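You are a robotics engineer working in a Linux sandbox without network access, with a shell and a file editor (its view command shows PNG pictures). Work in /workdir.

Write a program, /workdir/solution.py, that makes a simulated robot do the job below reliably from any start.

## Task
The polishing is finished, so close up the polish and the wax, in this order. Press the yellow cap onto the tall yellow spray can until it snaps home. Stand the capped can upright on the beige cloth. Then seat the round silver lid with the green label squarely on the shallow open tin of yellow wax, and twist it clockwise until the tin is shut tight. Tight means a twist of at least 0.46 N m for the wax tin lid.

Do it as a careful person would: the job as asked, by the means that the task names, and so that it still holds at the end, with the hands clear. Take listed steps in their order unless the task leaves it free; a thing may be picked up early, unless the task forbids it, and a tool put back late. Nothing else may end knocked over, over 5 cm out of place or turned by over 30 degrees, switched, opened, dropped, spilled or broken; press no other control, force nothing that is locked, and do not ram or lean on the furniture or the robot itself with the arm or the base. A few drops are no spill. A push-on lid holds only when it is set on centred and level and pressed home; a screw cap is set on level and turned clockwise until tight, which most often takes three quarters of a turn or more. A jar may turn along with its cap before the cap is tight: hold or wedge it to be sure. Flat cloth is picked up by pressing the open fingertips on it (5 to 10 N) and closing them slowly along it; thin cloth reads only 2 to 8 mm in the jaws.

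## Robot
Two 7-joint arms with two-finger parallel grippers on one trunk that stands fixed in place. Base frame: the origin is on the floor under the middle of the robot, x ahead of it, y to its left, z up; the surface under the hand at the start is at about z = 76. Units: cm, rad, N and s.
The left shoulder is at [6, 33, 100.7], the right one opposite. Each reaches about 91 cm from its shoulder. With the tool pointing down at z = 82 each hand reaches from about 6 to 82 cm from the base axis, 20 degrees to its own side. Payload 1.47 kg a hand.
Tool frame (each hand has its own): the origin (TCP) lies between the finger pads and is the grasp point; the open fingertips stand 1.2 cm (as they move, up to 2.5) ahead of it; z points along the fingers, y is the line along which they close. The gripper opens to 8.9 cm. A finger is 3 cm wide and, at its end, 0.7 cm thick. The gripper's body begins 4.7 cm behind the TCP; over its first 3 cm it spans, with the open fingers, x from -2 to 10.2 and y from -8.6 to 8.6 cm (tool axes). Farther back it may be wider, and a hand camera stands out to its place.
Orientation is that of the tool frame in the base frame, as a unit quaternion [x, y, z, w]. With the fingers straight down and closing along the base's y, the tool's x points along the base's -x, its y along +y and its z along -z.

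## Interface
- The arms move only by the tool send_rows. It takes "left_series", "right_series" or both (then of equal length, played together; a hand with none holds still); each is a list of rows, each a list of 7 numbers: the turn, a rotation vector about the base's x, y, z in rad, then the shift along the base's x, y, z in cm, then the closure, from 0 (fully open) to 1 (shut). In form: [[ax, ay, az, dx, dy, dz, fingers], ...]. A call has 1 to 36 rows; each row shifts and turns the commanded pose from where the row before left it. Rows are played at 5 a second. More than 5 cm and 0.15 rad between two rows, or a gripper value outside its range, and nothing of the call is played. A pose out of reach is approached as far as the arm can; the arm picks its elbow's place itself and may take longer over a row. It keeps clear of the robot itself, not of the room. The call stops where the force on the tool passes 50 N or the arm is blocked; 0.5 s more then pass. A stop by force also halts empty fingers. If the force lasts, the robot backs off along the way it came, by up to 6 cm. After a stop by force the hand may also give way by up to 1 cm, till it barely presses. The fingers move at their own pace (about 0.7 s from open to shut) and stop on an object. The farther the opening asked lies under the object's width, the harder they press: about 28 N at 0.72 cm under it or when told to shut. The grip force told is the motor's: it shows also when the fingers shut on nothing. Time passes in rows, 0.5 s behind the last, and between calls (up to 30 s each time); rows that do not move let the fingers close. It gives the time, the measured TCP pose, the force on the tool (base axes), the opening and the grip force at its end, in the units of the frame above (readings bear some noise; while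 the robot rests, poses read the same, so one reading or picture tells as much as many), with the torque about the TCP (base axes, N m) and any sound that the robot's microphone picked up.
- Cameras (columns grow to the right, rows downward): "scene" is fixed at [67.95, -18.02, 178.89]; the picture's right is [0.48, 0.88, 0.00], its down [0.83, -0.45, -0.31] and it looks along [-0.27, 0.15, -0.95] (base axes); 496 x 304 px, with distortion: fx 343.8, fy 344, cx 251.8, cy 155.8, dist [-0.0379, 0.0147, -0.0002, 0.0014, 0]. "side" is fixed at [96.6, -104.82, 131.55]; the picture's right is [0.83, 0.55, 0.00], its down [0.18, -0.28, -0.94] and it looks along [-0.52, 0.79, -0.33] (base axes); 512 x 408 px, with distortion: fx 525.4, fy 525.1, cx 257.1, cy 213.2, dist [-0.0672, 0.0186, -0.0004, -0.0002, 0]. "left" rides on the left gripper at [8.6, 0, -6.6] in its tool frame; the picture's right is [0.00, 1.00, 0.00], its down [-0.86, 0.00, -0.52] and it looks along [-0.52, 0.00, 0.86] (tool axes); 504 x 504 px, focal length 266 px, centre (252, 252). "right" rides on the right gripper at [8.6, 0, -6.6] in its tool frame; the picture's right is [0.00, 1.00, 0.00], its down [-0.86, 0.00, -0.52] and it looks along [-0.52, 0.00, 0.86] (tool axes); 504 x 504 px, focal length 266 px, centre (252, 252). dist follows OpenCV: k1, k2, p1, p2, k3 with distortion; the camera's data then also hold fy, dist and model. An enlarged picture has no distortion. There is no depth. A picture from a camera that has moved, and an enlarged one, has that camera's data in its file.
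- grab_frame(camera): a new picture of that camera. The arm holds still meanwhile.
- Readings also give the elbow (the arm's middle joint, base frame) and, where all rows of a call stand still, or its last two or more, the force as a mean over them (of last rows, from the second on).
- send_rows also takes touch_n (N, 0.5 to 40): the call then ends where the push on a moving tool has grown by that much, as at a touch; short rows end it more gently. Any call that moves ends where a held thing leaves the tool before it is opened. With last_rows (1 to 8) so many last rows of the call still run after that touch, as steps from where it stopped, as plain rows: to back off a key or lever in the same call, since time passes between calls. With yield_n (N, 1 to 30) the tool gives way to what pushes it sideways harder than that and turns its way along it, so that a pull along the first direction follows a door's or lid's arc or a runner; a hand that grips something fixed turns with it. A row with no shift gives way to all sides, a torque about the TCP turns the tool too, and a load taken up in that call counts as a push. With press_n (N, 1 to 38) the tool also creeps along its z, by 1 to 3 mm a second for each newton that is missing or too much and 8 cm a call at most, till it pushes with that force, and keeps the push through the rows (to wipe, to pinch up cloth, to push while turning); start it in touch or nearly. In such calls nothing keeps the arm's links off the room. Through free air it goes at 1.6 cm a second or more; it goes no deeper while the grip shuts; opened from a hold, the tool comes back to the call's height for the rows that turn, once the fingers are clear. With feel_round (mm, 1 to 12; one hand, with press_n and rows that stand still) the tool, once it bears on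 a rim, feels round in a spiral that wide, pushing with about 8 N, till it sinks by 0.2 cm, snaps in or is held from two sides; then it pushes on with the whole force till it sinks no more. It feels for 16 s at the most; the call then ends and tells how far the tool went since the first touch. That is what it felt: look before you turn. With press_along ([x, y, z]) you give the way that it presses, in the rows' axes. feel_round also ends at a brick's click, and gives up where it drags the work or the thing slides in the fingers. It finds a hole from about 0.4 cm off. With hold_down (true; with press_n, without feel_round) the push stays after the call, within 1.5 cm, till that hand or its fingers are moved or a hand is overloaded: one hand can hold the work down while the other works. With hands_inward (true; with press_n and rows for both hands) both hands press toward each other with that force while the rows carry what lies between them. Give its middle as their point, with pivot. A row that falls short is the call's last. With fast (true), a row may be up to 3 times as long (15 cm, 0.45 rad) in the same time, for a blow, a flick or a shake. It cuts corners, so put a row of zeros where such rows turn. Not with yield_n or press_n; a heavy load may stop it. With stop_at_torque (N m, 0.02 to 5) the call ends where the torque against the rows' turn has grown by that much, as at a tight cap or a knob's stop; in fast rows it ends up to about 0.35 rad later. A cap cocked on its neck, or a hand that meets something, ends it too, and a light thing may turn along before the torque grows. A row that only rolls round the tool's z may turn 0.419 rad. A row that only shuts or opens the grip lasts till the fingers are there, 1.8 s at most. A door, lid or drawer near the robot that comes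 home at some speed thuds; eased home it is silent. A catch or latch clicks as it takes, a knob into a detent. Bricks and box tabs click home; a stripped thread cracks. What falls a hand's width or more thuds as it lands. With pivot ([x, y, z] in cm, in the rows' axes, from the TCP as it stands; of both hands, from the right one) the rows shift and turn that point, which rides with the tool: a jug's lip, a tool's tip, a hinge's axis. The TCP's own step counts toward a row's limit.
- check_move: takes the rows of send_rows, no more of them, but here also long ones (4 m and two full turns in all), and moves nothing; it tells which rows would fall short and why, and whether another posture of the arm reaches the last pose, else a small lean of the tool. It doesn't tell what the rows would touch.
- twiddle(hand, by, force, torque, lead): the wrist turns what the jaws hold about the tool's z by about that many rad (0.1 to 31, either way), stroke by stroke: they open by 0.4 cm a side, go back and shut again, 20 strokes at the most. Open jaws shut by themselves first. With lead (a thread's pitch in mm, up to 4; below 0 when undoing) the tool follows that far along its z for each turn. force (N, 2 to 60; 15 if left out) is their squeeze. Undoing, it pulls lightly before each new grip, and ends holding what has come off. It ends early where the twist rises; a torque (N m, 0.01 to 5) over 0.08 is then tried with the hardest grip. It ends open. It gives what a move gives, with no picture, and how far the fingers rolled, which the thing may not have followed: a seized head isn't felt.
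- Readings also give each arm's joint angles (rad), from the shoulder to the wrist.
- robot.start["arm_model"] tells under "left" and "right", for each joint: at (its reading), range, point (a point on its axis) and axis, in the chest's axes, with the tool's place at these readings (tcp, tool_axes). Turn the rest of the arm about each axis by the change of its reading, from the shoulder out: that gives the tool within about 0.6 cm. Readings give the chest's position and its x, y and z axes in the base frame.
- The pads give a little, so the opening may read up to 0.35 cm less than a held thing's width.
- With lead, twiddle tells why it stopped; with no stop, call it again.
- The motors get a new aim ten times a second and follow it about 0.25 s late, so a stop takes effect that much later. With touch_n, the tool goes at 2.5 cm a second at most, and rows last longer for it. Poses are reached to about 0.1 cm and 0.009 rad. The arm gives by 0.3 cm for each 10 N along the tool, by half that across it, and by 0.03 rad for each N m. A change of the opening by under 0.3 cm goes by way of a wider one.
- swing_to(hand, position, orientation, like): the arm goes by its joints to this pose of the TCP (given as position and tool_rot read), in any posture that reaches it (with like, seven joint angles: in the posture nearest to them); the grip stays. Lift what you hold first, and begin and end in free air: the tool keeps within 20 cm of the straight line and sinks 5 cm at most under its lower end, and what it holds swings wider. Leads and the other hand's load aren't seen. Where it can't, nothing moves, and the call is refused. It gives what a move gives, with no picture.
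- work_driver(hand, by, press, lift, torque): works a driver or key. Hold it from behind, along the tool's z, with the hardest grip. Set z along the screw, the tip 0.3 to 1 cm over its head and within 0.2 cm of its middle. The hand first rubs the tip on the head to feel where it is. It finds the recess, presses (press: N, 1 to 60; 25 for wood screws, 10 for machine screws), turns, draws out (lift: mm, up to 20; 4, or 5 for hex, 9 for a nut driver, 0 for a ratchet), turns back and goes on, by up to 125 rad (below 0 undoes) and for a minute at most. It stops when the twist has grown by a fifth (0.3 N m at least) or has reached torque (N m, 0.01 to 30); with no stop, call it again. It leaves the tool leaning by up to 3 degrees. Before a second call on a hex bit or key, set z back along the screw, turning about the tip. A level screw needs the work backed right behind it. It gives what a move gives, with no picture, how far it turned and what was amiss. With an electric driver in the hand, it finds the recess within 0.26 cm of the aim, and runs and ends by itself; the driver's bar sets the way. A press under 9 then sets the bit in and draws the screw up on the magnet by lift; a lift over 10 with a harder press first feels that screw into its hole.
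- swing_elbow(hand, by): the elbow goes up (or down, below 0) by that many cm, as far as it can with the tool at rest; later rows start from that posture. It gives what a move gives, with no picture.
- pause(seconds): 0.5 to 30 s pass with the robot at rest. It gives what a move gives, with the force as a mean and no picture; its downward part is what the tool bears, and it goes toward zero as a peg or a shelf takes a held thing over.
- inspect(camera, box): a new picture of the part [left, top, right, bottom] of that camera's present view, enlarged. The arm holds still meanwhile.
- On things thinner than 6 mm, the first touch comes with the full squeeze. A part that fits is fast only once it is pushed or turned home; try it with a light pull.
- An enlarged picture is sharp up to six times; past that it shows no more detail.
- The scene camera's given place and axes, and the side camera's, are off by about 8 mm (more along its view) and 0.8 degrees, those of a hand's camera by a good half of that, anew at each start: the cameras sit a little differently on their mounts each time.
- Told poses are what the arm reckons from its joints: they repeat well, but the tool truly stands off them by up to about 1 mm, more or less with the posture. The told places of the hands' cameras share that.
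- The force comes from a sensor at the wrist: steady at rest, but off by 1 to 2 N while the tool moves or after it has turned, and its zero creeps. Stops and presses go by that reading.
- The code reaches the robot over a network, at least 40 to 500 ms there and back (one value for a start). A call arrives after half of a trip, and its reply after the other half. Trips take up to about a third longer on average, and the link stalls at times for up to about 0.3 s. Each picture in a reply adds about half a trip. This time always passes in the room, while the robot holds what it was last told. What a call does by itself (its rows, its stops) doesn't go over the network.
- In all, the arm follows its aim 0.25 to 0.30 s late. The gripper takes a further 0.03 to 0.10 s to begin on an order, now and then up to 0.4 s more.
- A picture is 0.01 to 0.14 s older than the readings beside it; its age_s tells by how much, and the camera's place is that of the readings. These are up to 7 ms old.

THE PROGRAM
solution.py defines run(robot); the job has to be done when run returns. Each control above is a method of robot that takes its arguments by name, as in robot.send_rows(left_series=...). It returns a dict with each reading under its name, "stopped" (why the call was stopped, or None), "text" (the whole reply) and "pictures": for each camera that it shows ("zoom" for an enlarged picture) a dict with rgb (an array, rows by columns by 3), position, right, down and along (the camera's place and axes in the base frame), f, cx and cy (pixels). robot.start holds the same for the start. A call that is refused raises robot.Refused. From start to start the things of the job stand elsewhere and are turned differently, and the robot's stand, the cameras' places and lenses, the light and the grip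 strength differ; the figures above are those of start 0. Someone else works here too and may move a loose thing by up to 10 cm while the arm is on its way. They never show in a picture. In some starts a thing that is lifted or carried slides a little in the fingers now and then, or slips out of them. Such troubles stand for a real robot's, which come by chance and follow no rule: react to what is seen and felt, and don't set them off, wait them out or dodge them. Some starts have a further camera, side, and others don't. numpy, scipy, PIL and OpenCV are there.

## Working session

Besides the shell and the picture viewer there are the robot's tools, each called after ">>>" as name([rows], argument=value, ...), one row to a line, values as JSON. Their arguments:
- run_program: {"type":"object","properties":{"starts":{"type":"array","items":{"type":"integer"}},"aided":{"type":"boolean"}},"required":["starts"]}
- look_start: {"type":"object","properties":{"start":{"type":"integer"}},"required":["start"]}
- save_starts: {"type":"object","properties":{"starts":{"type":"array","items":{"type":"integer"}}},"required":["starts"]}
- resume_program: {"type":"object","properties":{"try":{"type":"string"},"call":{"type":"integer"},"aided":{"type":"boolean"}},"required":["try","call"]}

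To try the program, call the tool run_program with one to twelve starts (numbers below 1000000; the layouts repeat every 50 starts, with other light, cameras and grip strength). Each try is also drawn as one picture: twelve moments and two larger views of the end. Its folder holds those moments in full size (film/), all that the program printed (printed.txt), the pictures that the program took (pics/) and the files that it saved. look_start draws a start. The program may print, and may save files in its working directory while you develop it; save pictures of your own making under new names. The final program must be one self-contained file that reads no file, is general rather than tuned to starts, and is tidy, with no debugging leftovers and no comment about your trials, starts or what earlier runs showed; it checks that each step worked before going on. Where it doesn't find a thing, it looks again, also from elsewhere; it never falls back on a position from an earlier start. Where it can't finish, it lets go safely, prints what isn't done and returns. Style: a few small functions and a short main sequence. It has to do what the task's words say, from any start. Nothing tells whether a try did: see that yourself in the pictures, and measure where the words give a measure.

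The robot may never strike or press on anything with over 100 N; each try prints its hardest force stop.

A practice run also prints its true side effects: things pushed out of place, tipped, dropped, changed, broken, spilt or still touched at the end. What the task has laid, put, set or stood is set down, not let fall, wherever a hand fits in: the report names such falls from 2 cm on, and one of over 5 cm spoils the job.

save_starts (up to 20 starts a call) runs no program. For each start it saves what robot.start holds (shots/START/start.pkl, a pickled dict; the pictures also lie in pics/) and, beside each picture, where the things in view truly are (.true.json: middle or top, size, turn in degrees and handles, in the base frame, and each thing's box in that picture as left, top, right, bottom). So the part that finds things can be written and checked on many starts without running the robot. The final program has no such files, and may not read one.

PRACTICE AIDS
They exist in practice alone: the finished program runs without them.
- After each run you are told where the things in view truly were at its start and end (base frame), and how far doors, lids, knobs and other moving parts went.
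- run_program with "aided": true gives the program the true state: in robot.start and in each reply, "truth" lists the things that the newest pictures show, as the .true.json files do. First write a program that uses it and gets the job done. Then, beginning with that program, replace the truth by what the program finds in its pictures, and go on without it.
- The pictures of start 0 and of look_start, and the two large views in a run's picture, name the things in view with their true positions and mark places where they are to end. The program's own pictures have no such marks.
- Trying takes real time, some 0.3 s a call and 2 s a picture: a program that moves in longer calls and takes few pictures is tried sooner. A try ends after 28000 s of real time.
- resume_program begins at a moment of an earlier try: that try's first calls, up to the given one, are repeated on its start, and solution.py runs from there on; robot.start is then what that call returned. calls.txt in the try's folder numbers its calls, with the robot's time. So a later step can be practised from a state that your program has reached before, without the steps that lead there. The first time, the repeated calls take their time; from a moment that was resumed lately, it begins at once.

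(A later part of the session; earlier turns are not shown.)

```bash
cd /workdir && ls runs | tail -15 && cat runs/051_start130/printed.txt | cut -c1-220 | head -250
```

```text
050_start40
050_start41
050_start45
051_start119
051_start120
051_start121
051_start122
051_start123
051_start124
051_start125
051_start126
051_start127
051_start128
051_start129
051_start130
   r 1.8 [ 33.01 -34.08 109.98  -0.7    0.     0.  ] f [-0.4  0.2 -0.6] t [-0.04 -0.05  0.  ] w 8.9 0.1 q [ 0.12 -0.7  -0.1   2.25 -0.06  1.58 -2.4 ]
   l 3.9 [ 37.97  43.96 110.94   0.2   -0.     0.  ] f [ 0.3 -0.6  0.5] t [0.09 0.05 0.  ] w 8.9 0.0 q [ 0.29 -0.53 -0.44  2.07 -0.22  1.56 -3.04]
   l 6.1 [ 37.98  25.98 111.02   0.2    0.     0.  ] f [ 0.1 -0.3 -0.1] t [ 0.05  0.03 -0.01] w 8.9 0.1 q [ 0.66 -0.53 -0.32  2.09 -0.16  1.56 -2.55]
   l 9.0 [ 33.08  49.92 110.03   0.7   -0.    -0.  ] f [-0.1  0.   0.3] t [0. 0. 0.] w 8.9 0.0 q [ 0.04 -0.6  -0.42  2.14 -0.23  1.56 -2.75]
   r 11.9 [ 38.08   9.91 110.99  -0.2    0.     0.  ] f [-0.4 -0.2  0.1] t [ 0.01 -0.07  0.  ] w 8.9 0.0 q [ 0.69  0.23  0.29  1.35 -0.06  1.57 -1.97]
   r 14.7 [ 38.04  -7.91 110.97  -0.2   -0.    -0.  ] f [-0.4  0.   0. ] t [-0.01 -0.06  0.  ] w 8.9 0.1 q [ 0.67 -0.23 -0.01  1.88 -0.01  1.5  -2.28]
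   r 16.5 [ 37.97 -24.99 111.01  -0.2    0.     0.01] f [-0.4 -0.3  0.4] t [ 0.03 -0.06  0.  ] w 8.9 0.1 q [ 0.66 -0.52 -0.3   2.09 -0.14  1.55 -2.54]
   r 23.4 [ 37.28   1.32 110.99  -0.2   -0.    -0.  ] f [-0.2 -0.1  0.3] t [ 0.02 -0.03  0.  ] w 8.9 0.1 q [ 0.92 -0.04 -0.08  1.67 -0.01  1.51 -2.11]
   r 25.9 [ 41.5    2.05 107.57  -0.3   -0.     0.  ] f [-0.3 -0.1 -0.1] t [ 0.02 -0.04  0.  ] w 8.9 0.1 q [ 0.88  0.07 -0.11  1.65  0.01  1.42 -2.07]
   r 29.1 [ 38.2   -0.61 102.55  -1.6    0.     0.  ] f [-0.5  0.1 -0.3] t [-0.02 -0.07  0.  ] w 8.9 0.0 q [ 0.86 -0.07 -0.07  1.96 -0.01  1.26 -0.75]
   r 32.5 [ 48.25   1.36 102.56  -3.1   -0.01  -0.  ] f [-0.4  0.6 -0.6] t [-0.09 -0.06  0.02] w 8.9 0.0 q [ 0.8   0.23 -0.13  1.58  0.03  1.33  0.62]
   r 36.7 [ 38.03   1.19 102.47   1.88  -0.    -0.  ] f [-0.3  0.2 -0.3] t [-0.05 -0.05  0.  ] w 8.9 0.0 q [ 0.91 -0.04 -0.09  1.92 -0.01  1.26  2.08]
# examine p9 True [0.99, 0.99] wax tin [44.81  1.26 77.1 ] tilt 0.0 ERR [ 0.01 -0.04  0.  ] true tilt 0
   r 38.5 [ 38.01   1.2  106.42   1.88  -0.    -0.  ] f [-0.2  0.4 -0.6] t [-0.08 -0.04 -0.01] w 8.9 0.1 q [ 0.91 -0.04 -0.08  1.81 -0.01  1.37  2.08]
   r 44.0 [ 37.8   12.86 111.03  -0.2   -0.     0.  ] f [-0.1  0.  -0.1] t [ 0.   -0.02  0.  ] w 8.9 0.1 q [ 0.75  0.33  0.28  1.22 -0.09  1.6  -1.92]
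   r 46.2 [ 42.1   13.81 107.54  -0.3   -0.    -0.  ] f [-0.1  0.5 -0.1] t [-0.08 -0.02  0.  ] w 8.9 0.0 q [ 0.8   0.44  0.17  1.15 -0.07  1.56 -1.89]
   r 49.5 [ 38.85  11.08 102.52  -1.6   -0.    -0.  ] f [-0.3  0.2 -0.5] t [-0.04 -0.04  0.  ] w 8.9 0.0 q [ 0.89  0.25  0.05  1.56 -0.01  1.33 -0.6 ]
   r 52.9 [ 48.85  13.09 102.46  -3.1    0.    -0.  ] f [-0.6  0.6 -0.6] t [-0.1  -0.09  0.  ] w 8.9 0.1 q [ 0.91  0.59 -0.15  1.07  0.08  1.49  0.74]
   r 56.3 [ 38.6   12.97 102.51   1.88  -0.    -0.  ] f [-0.7 -0.1 -0.3] t [ 0.01 -0.1  -0.01] w 8.9 0.1 q [ 1.23  0.31 -0.34  1.5   0.1   1.35  2.15]
# examine p14 True [0.68, 0.69] tin lid [45.   12.98 83.47] tilt 0.0 ERR [-0.   -0.02 -0.03] true tilt 0
# survey yellow cap [ 40.48 -15.11  78.6 ] tilt 0.0 ERR [-0.52 -0.11  0.  ] true tilt 0; spray can [36.18 39.2  85.75] tilt 0.0 ERR [-0.12 -0.1   0.05] true tilt 0 mount [ 0.16  0.21  0.2  -0.01  0.   -0.01]
   r 58.1 [ 38.62  12.95 106.45   1.88  -0.    -0.  ] f [-0.7  0.2 -0.6] t [-0.03 -0.1   0.01] w 8.9 0.0 q [ 1.22  0.32 -0.34  1.38  0.1   1.46  2.15]
   r 64.2 [ 33.05 -34.04 109.96  -0.7    0.    -0.  ] f [-0.2  0.1 -0.1] t [-0.02 -0.03  0.  ] w 8.9 0.1 q [ 0.12 -0.7  -0.1   2.25 -0.06  1.58 -2.4 ]
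   l 66.6 [ 29.23  39.2  110.98   0.2   -0.    -0.  ] f [-0.1 -0.4 -0.2] t [ 0.05 -0.02 -0.01] w 8.9 0.1 q [ 0.6  -0.94 -0.44  2.25 -0.36  1.77 -2.68]
   l 68.5 [ 33.36  38.33 107.48   0.3    0.     0.  ] f [-0.1 -0.1  0.4] t [ 0.   -0.03 -0.01] w 8.9 0.2 q [ 0.54 -0.8  -0.47  2.3  -0.33  1.58 -2.64]
   l 71.7 [ 42.21  41.39 102.45   1.6    0.     0.  ] f [ 0.3 -0.1 -0.2] t [0.   0.06 0.01] w 8.9 0.1 q [ 0.28 -0.4  -0.43  2.23 -0.17  1.28 -1.61]
   l 75.2 [ 40.16  39.05 102.56   3.1    0.    -0.  ] f [ 0.3 -0.1 -0.2] t [0.02 0.06 0.02] w 8.9 0.0 q [ 0.01 -0.46 -0.15  2.31 -0.07  1.28 -0.15]
   l 78.4 [ 41.34  35.45 102.47  -1.88  -0.     0.  ] f [-0.2  0.1  0.1] t [-0.02 -0.01  0.01] w 8.9 0.0 q [-0.19 -0.43  0.1   2.29  0.05  1.28  1.15]
# examine p19 True [0.71, 0.71] spray can [36.37 39.33 85.75] tilt 0.0 ERR [0.07 0.03 0.05] true tilt 0
   l 80.1 [ 41.34  35.45 102.47  -1.88  -0.     0.  ] f [0.1 0.  0.4] t [0.   0.03 0.02] w 8.9 0.1 q [-0.19 -0.43  0.1   2.29  0.05  1.28  1.14]
   l 81.4 [ 41.28  35.42 106.46  -1.88  -0.     0.  ] f [-0.2 -0.1 -0.3] t [ 0.02 -0.01  0.02] w 8.9 0.0 q [-0.19 -0.43  0.1   2.17  0.04  1.39  1.15]
   l 85.6 [ 36.39  39.36 106.53   1.57   0.    -0.  ] f [ 0.2 -0.1 -0.2] t [0.01 0.04 0.01] w 8.9 0.1 q [-0.17 -0.58 -0.03  2.29 -0.02  1.43 -1.76]
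   l 89.8 [36.35 39.36 98.48  1.57  0.   -0.  ] f [-0.7  0.   0.6] t [-0.01 -0.08  0.  ] w 8.9 0.1 touch_n=8 q [-0.15 -0.57 -0.04  2.51 -0.02  1.2  -1.75]
# spot p20 True [0.71, 0.78] spray can [36.36 39.32 85.75] tilt 0.0 ERR [0.06 0.02 0.05] true tilt 0
   l 91.3 [36.39 39.39 97.78  1.57  0.    0.  ] f [-0.1 -0.2  0.1] t [0.02 0.   0.  ] w 8.9 0.0 q [-0.15 -0.56 -0.04  2.52 -0.02  1.18 -1.75]
   l 96.3 [36.39 39.31 91.41  1.57  0.    0.  ] f [0.  0.  0.1] t [0.   0.   0.01] w 8.9 0.1 touch_n=4 q [-0.15 -0.49 -0.06  2.66 -0.03  0.97 -1.75]
   l 98.3 [36.37 39.31 91.43  1.57  0.   -0.  ] f [-0.3  0.   0. ] t [0. 0. 0.] w 5.7 25.7 q [-0.15 -0.49 -0.06  2.66 -0.03  0.97 -1.75]
# free_spot [37. 21.]
   l 100.0 [36.36 39.32 94.71  1.57  0.    0.  ] f [-0.1  0.1 -3.5] t [-0.01 -0.02 -0.01] w 5.7 25.9 q [-0.17 -0.54 -0.03  2.6  -0.02  1.08 -1.76]
   l 101.4 [36.36 39.33 94.71  1.57  0.    0.  ] f [ 0.   0.1 -3.4] t [-0.01 -0.01 -0.01] w 5.7 25.7 q [-0.17 -0.54 -0.03  2.6  -0.02  1.08 -1.76]
   l 107.7 [37.02 27.1  94.77  1.57  0.    0.  ] f [ 0.2 -0.3  0.4] t [0.05 0.03 0.  ] w 5.63 0.0 touch_n=2.015 q [-0.01 -0.53  0.18  2.58  0.1   1.08 -1.47] stopped in row 12 (left hand): the force on the tool changed b
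   l 109.1 [37.01 27.1  94.82  1.57  0.    0.  ] f [ 0.1 -0.1  1.2] t [0.02 0.06 0.06] w 4.54 24.7 q [-0.01 -0.53  0.18  2.58  0.1   1.09 -1.47]
Setback: the spray can slipped out of the fingers
   r 110.1 [ 33.03 -33.99 110.    -0.7    0.    -0.  ] f [0.  0.2 0. ] t [-0.03  0.    0.01] w 8.9 0.1 q [ 0.12 -0.7  -0.1   2.25 -0.06  1.59 -2.4 ]
   l 111.5 [37.01 27.1  94.7   1.57  0.    0.  ] f [ 0.  -0.1  0.6] t [0.02 0.01 0.01] w 8.9 0.1 q [-0.01 -0.52  0.18  2.58  0.1   1.08 -1.47]
   l 113.3 [ 37.04  27.05 106.46   1.57   0.     0.  ] f [-0.3  0.   0.1] t [ 0.01 -0.02  0.  ] w 8.9 0.1 q [-0.01 -0.56  0.14  2.27  0.08  1.43 -1.46]
   r 114.3 [ 33.03 -34.   110.    -0.7    0.    -0.  ] f [-0.4  0.2 -0.2] t [-0.04 -0.06  0.  ] w 8.9 0.0 q [ 0.12 -0.7  -0.1   2.25 -0.06  1.59 -2.4 ]
   l 116.8 [ 33.    50.04 109.98   0.7    0.    -0.  ] f [0.1 0.4 0.4] t [-0.05  0.02 -0.01] w 8.9 0.0 q [ 0.07 -0.61 -0.44  2.14 -0.24  1.56 -2.74]
   l 117.8 [ 33.03  50.01 110.     0.7    0.    -0.  ] f [0.3 0.3 0.3] t [-0.05  0.05 -0.01] w 8.9 0.1 q [ 0.07 -0.61 -0.44  2.14 -0.24  1.56 -2.74]
   l 119.3 [ 30.01  27.09 111.02   0.2   -0.     0.01] f [-0.2  0.1  0.5] t [ 0.   -0.01 -0.01] w 8.9 0.0 q [ 0.58 -0.79 -0.19  2.26 -0.14  1.66 -2.5 ]
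   l 121.2 [ 34.19  26.   107.52   0.3    0.     0.  ] f [-0.3 -0.1  0.3] t [ 0.02 -0.05 -0.02] w 8.9 0.0 q [ 0.51 -0.65 -0.18  2.29 -0.11  1.5  -2.48]
   l 124.4 [ 43.01  29.15 102.53   1.6    0.     0.  ] f [0.4 0.3 0.7] t [-0.04  0.05  0.  ] w 8.9 0.1 q [ 0.22 -0.36 -0.1   2.23 -0.03  1.27 -1.41]
   l 128.0 [ 41.01  26.83 102.57   3.11   0.     0.  ] f [0.4 0.  0.6] t [-0.01  0.09  0.  ] w 8.9 0.1 q [ 0.   -0.42  0.14  2.28  0.07  1.28  0.08]
   l 131.2 [ 42.14  23.1  102.39  -1.89  -0.    -0.  ] f [0.4 0.4 0.2] t [-0.06  0.05  0.01] w 8.9 0.1 q [-0.19 -0.38  0.39  2.22  0.15  1.28  1.39]
# examine p25 True [0.72, 0.72] spray can [37.04 26.93 85.75] tilt 0.0 ERR [0.04 0.03 0.05] true tilt 0
   l 132.9 [ 42.14  23.09 102.4   -1.89  -0.     0.  ] f [0.2 0.1 0.3] t [-0.01  0.04  0.  ] w 8.9 0.1 q [-0.19 -0.38  0.39  2.22  0.15  1.28  1.38]
   l 134.2 [ 42.1   23.07 106.46  -1.89  -0.     0.  ] f [0.3 0.2 0.1] t [-0.03  0.05  0.  ] w 8.9 0.1 q [-0.19 -0.39  0.38  2.11  0.14  1.39  1.39]
   l 138.3 [ 37.06  26.92 106.53   1.57   0.    -0.  ] f [ 0.2 -0.2  0.2] t [ 0.04  0.05 -0.01] w 8.9 0.2 q [ 0.2  -0.56 -0.    2.27 -0.    1.43 -1.38]
   l 142.5 [37.08 26.97 98.48  1.57  0.    0.  ] f [ 0.2  0.4 -0.3] t [-0.07  0.03  0.  ] w 8.9 0.1 touch_n=8 q [ 0.2  -0.54 -0.01  2.49 -0.01  1.2  -1.37]
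# spot p26 True [0.72, 0.78] spray can [37.03 26.93 85.75] tilt 0.0 ERR [0.03 0.03 0.05] true tilt 0
   l 144.2 [37.   26.97 97.76  1.57  0.    0.  ] f [ 0.  -0.1  0.1] t [ 0.01 -0.01  0.  ] w 8.9 0.0 q [ 0.2  -0.54 -0.01  2.51 -0.01  1.18 -1.37]
   l 149.2 [37.02 26.95 91.39  1.57  0.    0.  ] f [ 0.3 -0.1  0.2] t [0.02 0.04 0.01] w 8.9 0.0 touch_n=4 q [ 0.2  -0.47 -0.01  2.65 -0.01  0.96 -1.37]
   l 151.1 [36.99 26.95 91.4   1.57  0.    0.  ] f [-0.5  0.1  0. ] t [-0.01 -0.03  0.  ] w 5.7 25.5 q [ 0.2  -0.47 -0.01  2.65 -0.01  0.96 -1.37]
# free_spot [37. 21.]
   l 153.4 [37.04 26.95 94.77  1.57  0.   -0.  ] f [-0.7 -0.1  2.2] t [0.05 0.07 0.  ] w 4.61 25.2 q [ 0.21 -0.52 -0.01  2.58 -0.01  1.08 -1.37]
Setback: the spray can slipped out of the fingers
   r 154.4 [ 33.03 -34.   110.    -0.7    0.    -0.  ] f [-0.3  0.1  0. ] t [-0.02 -0.03 -0.01] w 8.9 0.0 q [ 0.12 -0.7  -0.1   2.25 -0.06  1.59 -2.4 ]
   l 155.8 [37.03 26.95 94.72  1.57  0.   -0.  ] f [ 0.1  0.1 -0.3] t [-0.02  0.01 -0.01] w 8.9 0.1 q [ 0.21 -0.52 -0.01  2.58 -0.01  1.08 -1.37]
   l 157.6 [ 37.02  26.98 106.46   1.57   0.    -0.  ] f [ 0.1  0.1 -0.3] t [0.   0.01 0.  ] w 8.9 0.0 q [ 0.21 -0.56 -0.02  2.27 -0.01  1.43 -1.37]
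   r 158.6 [ 33.03 -33.99 110.    -0.7    0.    -0.  ] f [-0.4  0.2 -0.1] t [-0.05 -0.05  0.  ] w 8.9 0.1 q [ 0.12 -0.7  -0.1   2.25 -0.06  1.59 -2.4 ]
   l 161.1 [ 32.98  50.05 110.02   0.7    0.    -0.01] f [-0.2  0.   0. ] t [ 0.   -0.04 -0.01] w 8.9 0.0 q [ 0.04 -0.6  -0.42  2.14 -0.23  1.56 -2.75]
   l 162.1 [ 33.    50.01 110.01   0.7    0.    -0.  ] f [0.1 0.  0.3] t [ 0.01  0.   -0.01] w 8.9 0.1 q [ 0.04 -0.6  -0.42  2.14 -0.23  1.56 -2.75]
   l 163.7 [ 29.99  26.92 111.02   0.2   -0.     0.01] f [0.  0.  0.1] t [ 0.01  0.   -0.01] w 8.9 0.1 q [ 0.58 -0.79 -0.19  2.26 -0.14  1.66 -2.5 ]
   l 165.6 [ 34.12  26.1  107.5    0.3    0.     0.  ] f [-0.3  0.   0.1] t [ 0.01 -0.05  0.  ] w 8.9 0.2 q [ 0.52 -0.66 -0.19  2.29 -0.12  1.5  -2.47]
   l 168.8 [ 42.92  29.2  102.54   1.6    0.     0.  ] f [-0.1  0.3  0.3] t [-0.04 -0.01 -0.01] w 8.9 0.1 q [ 0.23 -0.36 -0.11  2.23 -0.04  1.27 -1.41]
   l 172.2 [ 40.95  26.82 102.54   3.1   -0.    -0.  ] f [0.  0.3 0.1] t [-0.04  0.02  0.  ] w 8.9 0.0 q [ 0.01 -0.42  0.14  2.28  0.06  1.28  0.08]
   l 175.5 [ 42.05  23.29 102.46  -1.88  -0.     0.  ] f [-0.1  0.3  0.1] t [-0.04  0.   -0.01] w 8.9 0.0 q [-0.18 -0.39  0.38  2.23  0.15  1.28  1.39]
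# examine p31 True [0.68, 0.73] spray can [36.95 26.98 85.75] tilt 0.0 ERR [ 0.05 -0.02  0.05] true tilt 0
   l 177.1 [ 42.03  23.29 102.47  -1.88  -0.    -0.  ] f [ 0.   0.1 -0.1] t [-0.01  0.01  0.  ] w 8.9 0.1 q [-0.18 -0.39  0.38  2.23  0.15  1.28  1.39]
   l 178.3 [ 41.99  23.3  106.54  -1.88  -0.     0.  ] f [-0.1  0.  -0.2] t [0.02 0.   0.  ] w 8.9 0.1 q [-0.19 -0.39  0.37  2.12  0.14  1.39  1.39]
   l 182.4 [ 36.97  26.97 106.47   1.57   0.     0.  ] f [ 0.2 -0.2  0.1] t [0.05 0.03 0.  ] w 8.9 0.1 q [ 0.2  -0.56 -0.    2.27  0.    1.43 -1.38]
   l 186.6 [36.96 26.98 98.52  1.57  0.    0.  ] f [-0.2  0.3 -0.1] t [-0.06 -0.02  0.  ] w 8.9 0.0 touch_n=8 q [ 0.2  -0.55 -0.01  2.49 -0.    1.2  -1.38]
# spot p32 True [0.68, 0.77] spray can [36.94 26.96 85.75] tilt 0.0 ERR [ 0.04 -0.04  0.05] true tilt 0
   l 188.2 [36.96 26.97 97.74  1.57  0.    0.  ] f [ 0.   0.3 -0.1] t [-0.05 -0.01  0.02] w 8.9 0.2 q [ 0.2  -0.54 -0.01  2.51 -0.    1.18 -1.38]
   l 193.2 [36.95 27.   91.41  1.57  0.    0.  ] f [-0.4 -0.2  0.4] t [ 0.03 -0.06 -0.01] w 8.9 0.1 touch_n=4 q [ 0.2  -0.47 -0.01  2.65 -0.01  0.97 -1.37]
   l 195.1 [36.94 27.   91.42  1.57  0.   -0.  ] f [-0.7 -0.3  0. ] t [ 0.06 -0.07  0.  ] w 5.63 25.7 q [ 0.2  -0.47 -0.01  2.65 -0.01  0.96 -1.37]
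# free_spot [37. 21.]
   l 196.8 [36.94 27.01 94.73  1.57  0.    0.  ] f [-0.4 -0.1 -2.7] t [ 0.01 -0.05 -0.01] w 5.63 25.5 q [ 0.2  -0.52 -0.01  2.58 -0.01  1.08 -1.37]
   l 198.2 [36.95 27.01 94.7   1.57  0.    0.  ] f [-0.1 -0.3 -2.7] t [ 0.04 -0.01 -0.01] w 5.63 25.2 q [ 0.2  -0.52 -0.01  2.58 -0.01  1.08 -1.37]
   l 199.7 [36.97 26.56 94.88  1.57  0.   -0.  ] f [-0.4  0.5 -0.3] t [-0.07 -0.08  0.  ] w 5.73 0.0 touch_n=2.015 q [ 0.21 -0.52 -0.01  2.57 -0.    1.08 -1.36] stopped in row 2 (left hand): the force on the tool changed
   l 201.1 [37.   26.55 94.96  1.57  0.   -0.  ] f [0.7 0.3 2.4] t [-0.03  0.02  0.  ] w 4.48 25.2 q [ 0.21 -0.52 -0.01  2.57 -0.    1.08 -1.37]
Setback: the spray can slipped out of the fingers
   r 202.1 [ 33.03 -34.   110.    -0.7    0.    -0.  ] f [-0.6  0.4  0.1] t [-0.08 -0.08  0.01] w 8.9 0.0 q [ 0.12 -0.7  -0.1   2.25 -0.06  1.59 -2.4 ]
   l 203.5 [36.93 26.56 94.89  1.57 -0.    0.  ] f [ 0.1  0.1 -0.3] t [-0.01  0.    0.01] w 8.9 0.0 q [ 0.21 -0.52 -0.01  2.57 -0.01  1.08 -1.36]
   l 205.3 [ 36.95  26.58 106.46   1.57  -0.     0.  ] f [-0.2  0.3 -0.5] t [-0.04 -0.04  0.  ] w 8.9 0.1 q [ 0.22 -0.56 -0.01  2.27 -0.01  1.43 -1.36]
   r 206.3 [ 33.03 -33.99 110.    -0.7    0.    -0.  ] f [-0.3  0.2  0.1] t [-0.05 -0.04  0.  ] w 8.9 0.0 q [ 0.12 -0.7  -0.1   2.25 -0.06  1.59 -2.4 ]
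   l 208.9 [ 32.93  50.03 109.97   0.7   -0.    -0.  ] f [ 0.  -0.1  0. ] t [ 0.03 -0.02 -0.01] w 8.9 0.1 q [ 0.04 -0.6  -0.42  2.15 -0.23  1.55 -2.75]
   l 209.9 [ 33.04  50.01 109.98   0.7   -0.    -0.  ] f [-0.1  0.   0.3] t [ 0.   -0.04 -0.01] w 8.9 0.0 q [ 0.04 -0.6  -0.42  2.15 -0.23  1.55 -2.75]
   l 211.5 [ 29.94  26.46 110.98   0.2   -0.    -0.  ] f [-0.3  0.3  0.1] t [-0.04 -0.06 -0.01] w 8.9 0.1 q [ 0.59 -0.79 -0.18  2.26 -0.13  1.65 -2.5 ]
   l 213.3 [ 34.45  25.28 107.45   0.3    0.01   0.  ] f [ 0.   0.3 -0.1] t [-0.04 -0.03  0.  ] w 8.9 0.0 q [ 0.49 -0.63 -0.16  2.28 -0.09  1.49 -2.47]
   l 216.6 [ 43.27  28.37 102.53   1.6   -0.01   0.01] f [-0.1  0.3 -0.2] t [-0.05 -0.02  0.  ] w 8.9 0.1 q [ 0.21 -0.34 -0.07  2.22 -0.03  1.27 -1.39]
   l 220.0 [ 41.13  26.06 102.53   3.1   -0.     0.  ] f [-0.1 -0.2  0.3] t [ 0.02 -0.02  0.01] w 8.9 0.1 q [-0.   -0.41  0.17  2.27  0.07  1.28  0.09]
   l 223.2 [ 42.33  22.47 102.54  -1.88  -0.    -0.  ] f [ 0.   0.2 -0.6] t [-0.04  0.    0.  ] w 8.9 0.0 q [-0.19 -0.37  0.4   2.21  0.15  1.28  1.41]
# examine p37 True [0.71, 0.72] spray can [37.23 26.16 85.75] tilt 0.0 ERR [ 0.03 -0.04  0.05] true tilt 0
   l 224.8 [ 42.31  22.48 102.55  -1.88  -0.     0.  ] f [ 0.3  0.4 -0.5] t [-0.07  0.03  0.  ] w 8.9 0.0 q [-0.19 -0.37  0.4   2.21  0.15  1.28  1.4 ]
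< truncated lines 122-163 >
...uch_n=5 q [ 0.3  -0.41  0.07  2.6   0.03  0.95 -1.23] stopped in row 14 (left hand): the force on the tool changed by a
   l 309.9 [37.04 21.04 91.41  1.57 -0.    0.  ] f [ 0.1 -0.3  0.1] t [0.05 0.02 0.01] w 8.9 0.0 q [ 0.3  -0.41  0.07  2.6   0.03  0.95 -1.23]
   l 312.1 [ 37.02  21.06 106.53   1.57   0.    -0.  ] f [-0.2 -0.1  0.3] t [ 0.03 -0.02  0.  ] w 8.9 0.0 q [ 0.3  -0.5   0.05  2.23  0.02  1.41 -1.23]
   l 314.9 [ 33.02  50.05 110.     0.7    0.    -0.01] f [ 0.2 -0.1  0.8] t [ 0.05  0.01 -0.02] w 8.9 0.0 q [ 0.04 -0.6  -0.42  2.14 -0.23  1.56 -2.75]
   r 317.4 [ 30.02  21.16 110.96  -0.2   -0.    -0.  ] f [-0.3 -0.3 -0.4] t [ 0.01 -0.04  0.  ] w 8.9 0.0 q [ 1.17  0.49 -0.03  0.96  0.02  1.69 -1.79]
   r 320.0 [ 34.12  21.8  107.52  -0.3   -0.     0.  ] f [-0.5 -0.2  0. ] t [ 0.01 -0.06 -0.01] w 8.9 0.1 q [ 1.12  0.57 -0.05  0.95  0.02  1.62 -1.75]
   r 323.3 [ 30.97  19.12 102.58  -1.6    0.     0.  ] f [-0.9  0.4 -0.4] t [-0.08 -0.11  0.01] w 8.9 0.0 q [ 1.27  0.36 -0.18  1.42  0.06  1.37 -0.46]
   r 326.9 [ 40.94  21.11 102.57  -3.1   -0.    -0.  ] f [-1.   0.5 -0.4] t [-0.1  -0.14 -0.01] w 8.9 0.1 q [ 1.21  0.7  -0.41  0.92  0.26  1.57  0.84]
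   r 331.0 [ 30.66  21.03 102.5    1.88  -0.     0.  ] f [-0.8  0.2 -0.4] t [-0.05 -0.12  0.  ] w 8.9 0.0 q [ 1.61  0.49 -0.65  1.31  0.3   1.43  2.23]
# examine p50 True [0.69, 0.71] spray can [36.97 21.02 85.75] tilt 0.0 ERR [-0.03  0.02  0.05] true tilt 0
   r 332.8 [ 30.75  20.95 106.47   1.88  -0.    -0.  ] f [-0.9  0.4 -0.5] t [-0.09 -0.13 -0.01] w 8.9 0.0 q [ 1.57  0.5  -0.65  1.17  0.3   1.55  2.24]
   r 338.9 [ 33.52 -15.06 111.04  -0.2    0.     0.  ] f [-0.4  0.   0.1] t [-0.03 -0.05 -0.01] w 8.9 0.2 q [ 0.64 -0.49 -0.05  2.09 -0.02  1.54 -2.34]
   r 340.6 [ 38.22 -14.15 107.5   -0.3    0.    -0.  ] f [-0.7 -0.1  0.2] t [ 0.   -0.09 -0.01] w 8.9 0.2 q [ 0.62 -0.36 -0.07  2.09 -0.02  1.41 -2.29]
   r 343.9 [ 35.   -16.86 102.48  -1.6   -0.    -0.  ] f [-0.8  0.  -0.3] t [-0.02 -0.1  -0.02] w 8.9 0.0 q [ 0.38 -0.5   0.1   2.34  0.05  1.3  -1.08]
   r 347.3 [ 45.   -14.88 102.47  -3.1   -0.    -0.  ] f [-0.7  0.2 -0.9] t [-0.06 -0.08 -0.02] w 8.9 0.0 q [ 0.13 -0.17  0.28  2.05  0.05  1.26  0.35]
   r 350.6 [ 34.68 -15.03 102.49   1.88  -0.     0.  ] f [-0.5  0.3 -0.6] t [-0.06 -0.08 -0.02] w 8.9 0.0 q [-0.02 -0.54  0.46  2.32  0.24  1.33  1.59]
# examine p55 True [0.69, 0.77] yellow cap [ 41.01 -15.04  78.6 ] tilt 0.0 ERR [ 0.01 -0.04  0.  ] true tilt 0
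   r 353.9 [ 34.71 -15.01 102.52   1.88  -0.     0.  ] f [-0.7  0.3 -0.4] t [-0.07 -0.1  -0.01] w 8.9 0.0 q [-0.02 -0.54  0.46  2.32  0.24  1.33  1.59]
   r 355.2 [ 34.67 -15.   106.51   1.88  -0.    -0.  ] f [-0.7  0.2 -0.6] t [-0.05 -0.08 -0.01] w 8.9 0.1 q [-0.02 -0.54  0.44  2.21  0.23  1.44  1.59]
   r 359.2 [ 41.04 -15.04 106.5   -1.57   0.    -0.  ] f [-0.8  0.2 -0.1] t [-0.05 -0.12 -0.01] w 8.9 0.1 q [ 0.5  -0.29 -0.02  2.06 -0.    1.37 -1.09]
   r 367.2 [ 40.99 -15.03  88.47  -1.58   0.    -0.  ] f [0.3 0.2 0.1] t [-0.03  0.05  0.01] w 8.9 0.0 touch_n=8 q [ 0.49 -0.14 -0.02  2.44  0.    0.83 -1.09]
   r 369.8 [ 41.03 -15.01  84.18  -1.57   0.    -0.  ] f [0.1 0.3 0.3] t [-0.04  0.   -0.01] w 8.9 0.1 touch_n=8 q [ 0.49 -0.04 -0.01  2.49  0.    0.69 -1.1 ]
# spot p56 True [0.69, 0.89] yellow cap [ 41.02 -15.02  78.6 ] tilt 0.0 ERR [ 0.02 -0.02  0.  ] true tilt 0
   r 371.3 [ 40.97 -15.06  83.37  -1.57   0.    -0.  ] f [-0.4 -0.1  0.2] t [ 0.01 -0.05  0.  ] w 8.9 0.1 q [ 0.49 -0.03 -0.01  2.5   0.    0.67 -1.1 ]
   r 375.3 [ 41.05 -15.    78.72  -1.57   0.    -0.  ] f [-0.1  0.2 -0.2] t [-0.03 -0.01  0.  ] w 8.9 0.2 touch_n=4 q [ 0.48  0.1  -0.01  2.52  0.01  0.52 -1.11]
   r 377.3 [ 41.03 -15.03  78.73  -1.57   0.    -0.  ] f [-0.1  0.3 -0.2] t [-0.06 -0.02  0.  ] w 5.7 26.1 q [ 0.48  0.1  -0.01  2.52  0.01  0.52 -1.11]
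   r 378.9 [ 41.05 -15.03  82.08  -1.57   0.    -0.  ] f [ 0.1  0.1 -0.4] t [-0.02  0.    0.  ] w 5.7 26.3 q [ 0.48  0.01 -0.01  2.51  0.01  0.63 -1.11]
   r 382.7 [36.    2.36 96.48 -1.57  0.   -0.  ] f [-0.4  0.  -0.4] t [-0.02 -0.06  0.  ] w 5.7 25.9 q [ 0.67 -0.02  0.2   2.06  0.01  1.09 -0.71]
# check_grasp p57 1.04 [0.01 0.13 0.  ] yellow cap [36.    2.37 96.35] tilt 0.1 ERR [-0.   -0.03 -0.05] true tilt 1
   r 388.5 [ 36.99  21.02 102.45  -1.57  -0.    -0.  ] f [-0.2 -0.1 -0.2] t [ 0.02 -0.02  0.01] w 5.7 26.0 q [ 0.87  0.57  0.28  1.11 -0.15  1.48 -0.45]
# check_grasp p58 1.0 [0.01 0.13 0.  ] yellow cap [ 36.99  21.03 102.32] tilt 0.2 ERR [-0.01  0.03  0.02] true tilt 1
# spot p58 True [1.0, 0.55] spray can [36.97 21.02 85.75] tilt 0.0 ERR [-0.03  0.02  0.05] true tilt 0
   r 391.0 [ 36.98  21.   102.49  -1.57  -0.    -0.  ] f [-0.1  0.3 -0.7] t [-0.05 -0.01  0.  ] w 5.7 26.2 q [ 0.87  0.57  0.28  1.11 -0.15  1.48 -0.45]
   r 397.1 [37.01 21.03 95.17 -1.57 -0.   -0.  ] f [-0.4 -0.4  1. ] t [0.05 0.   0.  ] w 5.7 26.1 touch_n=4 q [ 0.89  0.56  0.23  1.33 -0.13  1.27 -0.45] stopped in row 26 (right hand): the force on the tool changed by a
   r 398.5 [37.03 21.01 95.16 -1.57 -0.   -0.  ] f [-0.1 -0.3  0.4] t [ 0.05 -0.01  0.  ] w 8.9 0.1 q [ 0.89  0.56  0.23  1.33 -0.13  1.27 -0.45]
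   r 402.3 [ 37.02  21.   102.48  -1.57  -0.    -0.  ] f [ 0.   0.1 -0.2] t [ 0.    0.   -0.02] w 8.9 0.0 touch_n=8 q [ 0.9   0.56  0.24  1.11 -0.13  1.48 -0.46]
# spot p59 True [1.0, 0.56] capped can [36.97 21.01 86.8 ] tilt 0.0 ERR [-0.03 -0.09  1.1 ] true tilt 0
   r 404.2 [ 36.98  19.74 102.1   -1.57  -0.05  -0.  ] f [0.1 0.  0.4] t [ 0.    0.02 -0.01] w 8.9 0.1 touch_n=8 q [ 0.9   0.56  0.23  1.12 -0.14  1.52 -0.46]
   r 405.8 [ 36.99  19.72 102.16  -1.57  -0.05  -0.  ] f [ 0.2  0.  -0.1] t [0.01 0.02 0.01] w 0.0 21.2 q [ 0.9   0.56  0.23  1.12 -0.14  1.52 -0.46]
   r 410.6 [ 36.99  19.77 100.2   -1.57  -0.05  -0.  ] f [-0.2 -0.3  1. ] t [0.01 0.   0.01] w 0.0 19.9 touch_n=3 q [ 0.89  0.56  0.24  1.19 -0.15  1.46 -0.46] stopped in row 20 (right hand): the force on the tool change
   r 415.1 [37.12 19.92 99.99 -1.57 -0.02  0.01] f [-2.  -3.7 27.2] t [0.12 0.04 0.02] w 0.0 19.5 press_n=27 q [ 0.88  0.53  0.24  1.24 -0.14  1.4  -0.46] heard: snap
   r 418.4 [ 36.99  19.61 100.25  -1.57  -0.05  -0.  ] f [ 0.  -0.1  0.1] t [0.01 0.01 0.  ] w 0.0 20.6 q [ 0.89  0.54  0.24  1.2  -0.15  1.45 -0.46]
   r 420.0 [ 37.02  19.6  106.46  -1.57  -0.05  -0.  ] f [0.1 0.  0.2] t [0.   0.01 0.  ] w 0.0 20.2 q [ 0.91  0.59  0.24  0.94 -0.15  1.66 -0.47]
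   r 422.5 [ 29.96  21.04 111.    -0.2   -0.     0.  ] f [0.3 0.1 0.5] t [0.   0.05 0.  ] w 0.0 20.9 q [ 1.18  0.48 -0.04  0.98  0.02  1.68 -1.8 ]
   r 424.2 [ 33.95  21.98 107.53  -0.3   -0.     0.  ] f [0.3 0.1 0.3] t [-0.01  0.06 -0.01] w 0.0 20.5 q [ 1.13  0.57 -0.05  0.94  0.03  1.63 -1.75]
   r 427.5 [ 30.72  19.17 102.53  -1.6    0.     0.  ] f [-0.1 -0.1  0.3] t [-0.01  0.    0.  ] w 0.0 20.1 q [ 1.28  0.36 -0.19  1.42  0.07  1.37 -0.46]
   r 431.1 [ 40.72  21.2  102.48  -3.1   -0.     0.  ] f [-0.2  0.1  0.1] t [-0.02 -0.03 -0.01] w 0.0 20.5 q [ 1.22  0.7  -0.42  0.92  0.27  1.56  0.84]
   r 434.3 [ 30.51  21.06 102.49   1.88  -0.     0.  ] f [0.  0.3 0. ] t [-0.03  0.   -0.01] w 0.0 20.6 q [ 1.61  0.49 -0.66  1.31  0.3   1.43  2.23]
# examine p64 True [0.66, 0.71] capped can [36.99 21.04 86.8 ] tilt 0.0 ERR [-0.01 -0.06  1.1 ] true tilt 0
   r 436.2 [ 30.47  21.07 106.47   1.88  -0.     0.  ] f [-0.1  0.1  0. ] t [-0.02 -0.03  0.  ] w 0.0 20.5 q [ 1.57  0.5  -0.65  1.18  0.3   1.55  2.24]
   r 442.9 [ 56.03 -31.98 111.03  -0.2    0.     0.  ] f [0.2 0.1 0.5] t [-0.02  0.03 -0.01] w 0.0 20.0 q [ 0.07  0.09 -0.05  1.52  0.01  1.53 -2.92]
   r 445.1 [ 55.96  -7.9  111.01  -0.2    0.    -0.  ] f [0.1 0.3 0.6] t [-0.02  0.02 -0.02] w 0.0 20.4 q [ 0.24  0.34  0.31  1.2  -0.1   1.61 -2.42]
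   r 447.6 [ 27.95  -1.98 111.02  -0.2   -0.01  -0.  ] f [0.2 0.2 0.6] t [-0.02  0.04  0.  ] w 0.0 20.7 q [ 1.06 -0.32 -0.08  1.96 -0.03  1.51 -1.96]
   r 450.2 [ 32.96 -34.04 110.04  -0.7    0.     0.  ] f [0.1 0.1 0.6] t [-0.02  0.02  0.  ] w 0.0 20.4 q [ 0.12 -0.7  -0.1   2.25 -0.06  1.59 -2.4 ]
   l 452.0 [ 54.06  17.8  110.95   0.2   -0.     0.01] f [ 0.7 -0.9  1.1] t [ 0.13  0.1  -0.02] w 8.9 0.1 q [ 0.33  0.1  -0.02  1.51 -0.    1.53 -2.63]
   l 454.7 [ 27.95  32.01 111.     0.2    0.    -0.  ] f [0.6 0.1 1. ] t [ 0.    0.09 -0.01] w 8.9 0.2 q [ 0.61 -0.92 -0.29  2.3  -0.23  1.74 -2.55]
   l 458.7 [ 54.02  39.94 111.02   0.2   -0.     0.  ] f [ 0.5 -0.3  1.1] t [0.04 0.07 0.  ] w 8.9 0.0 q [-0.75  0.04  0.63  1.59 -0.03  1.52 -3.06]
   l 461.6 [ 32.98  49.96 109.96   0.7    0.    -0.  ] f [ 0.6 -0.3  1. ] t [0.05 0.09 0.  ] w 8.9 0.1 q [ 0.04 -0.6  -0.42  2.15 -0.23  1.56 -2.75]
   r 463.2 [ 38.06 -24.96 111.03  -0.2   -0.     0.  ] f [0.2 0.1 0.3] t [0.01 0.02 0.  ] w 0.0 20.4 q [ 0.66 -0.52 -0.3   2.09 -0.15  1.55 -2.53]
   r 465.2 [ 37.97  -7.96 111.03  -0.2   -0.    -0.  ] f [0.3 0.2 0.5] t [-0.02  0.05 -0.01] w 0.0 20.8 q [ 0.68 -0.23 -0.01  1.87 -0.01  1.5  -2.27]
   r 468.1 [ 38.03   9.96 111.03  -0.2   -0.    -0.  ] f [0.2 0.3 0.5] t [-0.04  0.03  0.01] w 0.0 21.0 q [ 0.8   0.23  0.16  1.35 -0.04  1.57 -1.99]
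   r 471.6 [ 33.05 -34.01 110.    -0.7    0.     0.  ] f [-0.1  0.   0.5] t [-0.01  0.    0.  ] w 0.0 20.6 q [ 0.11 -0.7  -0.1   2.25 -0.06  1.58 -2.4 ]
   l 474.1 [ 37.99  26.11 110.99   0.2   -0.    -0.  ] f [ 0.2 -0.4  0.9] t [0.07 0.02 0.01] w 8.9 0.1 q [ 0.67 -0.54 -0.32  2.1  -0.16  1.55 -2.55]
   l 477.0 [ 37.96  43.98 110.98   0.2   -0.    -0.  ] f [-0.1 -0.2  0.8] t [ 0.03 -0.02  0.  ] w 8.9 0.1 q [ 0.29 -0.53 -0.45  2.07 -0.22  1.56 -3.04]
# find_cloth p75 [0.47, 0.13] cloth [ 62.  -20.   76.3] tilt 0.0 ERR [ 0.4  2.  -0.5] true tilt None
   l 479.0 [ 33.    49.95 110.05   0.7    0.    -0.  ] f [ 0.8 -0.3  1.2] t [0.06 0.11 0.  ] w 8.9 0.0 q [ 0.11 -0.62 -0.46  2.14 -0.26  1.57 -2.71]
   r 480.6 [ 33.01 -34.04 110.01  -0.7    0.     0.  ] f [0.1 0.1 0.4] t [-0.01  0.02  0.01] w 8.9 0.0 q [ 0.11 -0.7  -0.1   2.25 -0.06  1.58 -2.4 ]
   r 483.7 [ 36.96  21.06 106.52  -1.57  -0.     0.  ] f [0.  0.5 0. ] t [-0.07  0.01  0.  ] w 8.9 0.1 q [ 1.06  0.6  -0.01  0.93  0.    1.62 -0.52]
   r 486.9 [ 36.96  21.05 100.65  -1.57  -0.     0.  ] f [ 0.  -0.2 -0.1] t [0.03 0.01 0.  ] w 8.9 0.0 touch_n=8 q [ 1.05  0.55  0.    1.18 -0.    1.41 -0.52]
# spot p76 True [0.47, 0.59] capped can [36.99 21.06 86.8 ] tilt 0.0 ERR [-0.01 -0.04  1.1 ] true tilt 0
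   r 488.6 [36.96 21.02 99.79 -1.57 -0.    0.  ] f [0.2 0.2 0.1] t [-0.02  0.04  0.01] w 8.9 0.1 q [ 1.05  0.54  0.    1.21 -0.    1.39 -0.52]
   r 493.8 [36.99 21.07 93.41 -1.57 -0.    0.  ] f [ 0.1 -0.3  0.2] t [0.05 0.01 0.  ] w 8.9 0.1 touch_n=4 q [ 1.04  0.56  0.01  1.37 -0.01  1.22 -0.52]
   r 495.7 [36.95 21.07 93.47 -1.57 -0.    0.  ] f [-0.1 -0.4  0. ] t [ 0.07 -0.01 -0.02] w 5.7 25.6 q [ 1.04  0.56  0.01  1.37 -0.01  1.22 -0.52]
   r 497.4 [36.99 21.08 96.96 -1.57 -0.    0.  ] f [ 0.  -0.2 -3.5] t [0.04 0.   0.  ] w 5.7 25.9 q [ 1.04  0.54  0.01  1.29 -0.01  1.31 -0.51]
   r 498.8 [36.99 21.07 96.92 -1.57 -0.    0.  ] f [ 0.2 -0.2 -3.3] t [0.03 0.03 0.  ] w 5.7 25.9 q [ 1.04  0.55  0.01  1.29 -0.01  1.31 -0.51]
   r 510.0 [36.53 -3.9  96.88 -1.57 -0.    0.  ] f [-0.1  0.  -2.8] t [ 0.01 -0.01  0.01] w 5.7 25.6 touch_n=2.015 q [ 0.85 -0.16 -0.08  2.21 -0.02  1.09 -0.79]
   r 511.4 [36.52 -3.87 96.88 -1.57 -0.    0.  ] f [-0.2  0.  -3. ] t [ 0.   -0.03  0.  ] w 5.7 26.0 q [ 0.85 -0.16 -0.08  2.21 -0.02  1.09 -0.79]
# check_grasp p77 1.06 [ 0.01  6.67 -0.  ] capped can [36.53 -3.89 90.21] tilt 0.1 ERR [0.03 0.01 1.71] true tilt 0
   r 519.8 [ 48.43 -11.41  96.9   -1.57  -0.     0.  ] f [-0.2  0.2 -2.9] t [-0.02 -0.02 -0.01] w 5.7 26.1 touch_n=2.015 q [ 0.7   0.02 -0.23  2.01  0.    1.11 -1.1 ]
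   r 521.2 [ 48.43 -11.41  96.95  -1.57  -0.     0.  ] f [ 0.  -0.2 -3.1] t [ 0.03  0.   -0.01] w 5.7 26.2 q [ 0.7   0.02 -0.23  2.01  0.    1.11 -1.1 ]
# check_grasp p78 1.04 [ 0.01  6.67 -0.  ] capped can [ 48.44 -11.43  90.28] tilt 0.1 ERR [ 0.04 -0.03  1.68] true tilt 0
   r 530.3 [ 62.01 -19.9   96.91  -1.57  -0.     0.  ] f [-0.1 -0.1 -3.3] t [ 0.   -0.01 -0.01] w 5.7 25.6 touch_n=2.015 q [ 0.56  0.38 -0.4   1.58  0.15  1.22 -1.44]
   r 531.7 [ 62.01 -19.91  96.9   -1.57  -0.     0.  ] f [ 0.1 -0.1 -3.1] t [0.01 0.02 0.  ] w 5.7 25.9 q [ 0.56  0.38 -0.4   1.58  0.15  1.22 -1.44]
# check_grasp p79 0.88 [ 0.01  6.67 -0.  ] capped can [ 62.02 -19.91  90.23] tilt 0.1 ERR [ 0.02 -0.01  1.73] true tilt 0
# spot p79 False [0.0, 0.0] cloth [ 62.  -20.   76.3] tilt 0.0 ERR [ 0.4  2.  -0.5] true tilt None
   r 538.4 [ 62.02 -20.06  98.55   3.12   0.    -0.  ] f [-0.1  0.1 -3.2] t [ 0.   -0.01  0.  ] w 5.7 26.1 touch_n=2.015 q [ 0.74  0.41 -0.64  1.53  0.25  1.28  0.09]
   r 539.8 [ 62.02 -20.05  98.53   3.12   0.    -0.  ] f [-0.2  0.3 -3.4] t [-0.04 -0.04  0.  ] w 5.7 25.9 q [ 0.74  0.41 -0.64  1.53  0.25  1.28  0.09]
# check_grasp p80 0.85 [ 0.01  6.67 -0.  ] capped can [ 62.04 -20.05  91.86] tilt 0.3 ERR [-0.06  0.05  1.76] true tilt 0
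# spot p80 False [0.0, 0.0] cloth [ 62.  -20.   76.3] tilt 0.0 ERR [ 0.4  2.  -0.5] true tilt None
   r 542.8 [ 62.05 -20.01  96.88   3.12   0.    -0.  ] f [ 0.   0.4 -3.2] t [-0.06 -0.01  0.  ] w 5.7 26.3 q [ 0.74  0.42 -0.63  1.57  0.26  1.24  0.09]
   r 544.2 [ 62.06 -20.03  96.9    3.12   0.    -0.  ] f [-0.2  0.4 -3.1] t [-0.05 -0.03  0.01] w 5.7 25.7 q [ 0.74  0.42 -0.63  1.57  0.26  1.24  0.09]
   r 549.5 [ 62.05 -20.03 100.05   1.51  -0.     0.  ] f [ 0.2  0.  -3.3] t [ 0.03  0.03 -0.01] w 5.7 25.8 touch_n=2.015 q [ 0.93  0.5  -0.93  1.48  0.41  1.36  1.6 ]
   r 550.9 [ 62.06 -20.06 100.1    1.51  -0.     0.  ] f [ 0.3 -0.3 -3.1] t [ 0.04  0.04 -0.01] w 5.7 25.9 q [ 0.93  0.5  -0.94  1.49  0.41  1.36  1.6 ]
# check_grasp p81 0.9 [ 0.01  6.67 -0.  ] capped can [ 62.06 -20.05  93.43] tilt 0.0 ERR [-0.04  0.05  1.83] true tilt 0
# spot p81 False [0.0, 0.0] cloth [ 62.  -20.   76.3] tilt 0.0 ERR [ 0.4  2.  -0.5] true tilt None
Setback: the cloth is not where it was
# free_spot [ 48. -20.]
   r 554.4 [ 62.09 -20.06  96.92   1.51  -0.     0.  ] f [ 0.1 -0.2 -3. ] t [0.04 0.02 0.  ] w 5.7 25.3 q [ 0.94  0.52 -0.92  1.56  0.42  1.28  1.59]
   r 555.8 [ 62.1  -20.08  96.95   1.51  -0.     0.  ] f [ 0.2 -0.1 -2.9] t [0.02 0.03 0.  ] w 5.7 25.8 q [ 0.94  0.52 -0.92  1.56  0.42  1.28  1.59]
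   r 560.2 [ 55.3  -20.03  96.91   3.07   0.     0.  ] f [ 0.   0.3 -3.2] t [-0.04  0.01 -0.01] w 5.7 26.0 touch_n=2.015 q [ 0.92  0.17 -0.7   1.87  0.12  1.14  0.24]
   r 561.6 [ 55.32 -20.06  96.91   3.07   0.     0.  ] f [-0.1  0.3 -3.3] t [-0.04 -0.01 -0.01] w 5.7 26.5 q [ 0.92  0.17 -0.7   1.87  0.12  1.14  0.24]
# check_grasp p82 1.01 [ 0.01  6.67 -0.  ] capped can [ 55.33 -20.09  90.24] tilt 0.3 ERR [-0.07  0.01  1.74] true tilt 0
   r 567.6 [ 48.08 -20.08  96.93  -1.57   0.    -0.  ] f [ 0.2 -0.2 -2.6] t [ 0.04  0.02 -0.01] w 5.7 26.0 touch_n=2.015 q [ 1.01 -0.12 -0.69  2.14 -0.09  1.1  -1.21]
   r 569.0 [ 48.11 -20.09  96.92  -1.57   0.    -0.  ] f [ 0.1 -0.1 -3. ] t [0.02 0.01 0.  ] w 5.7 25.8 q [ 1.01 -0.12 -0.68  2.14 -0.09  1.1  -1.21]
```

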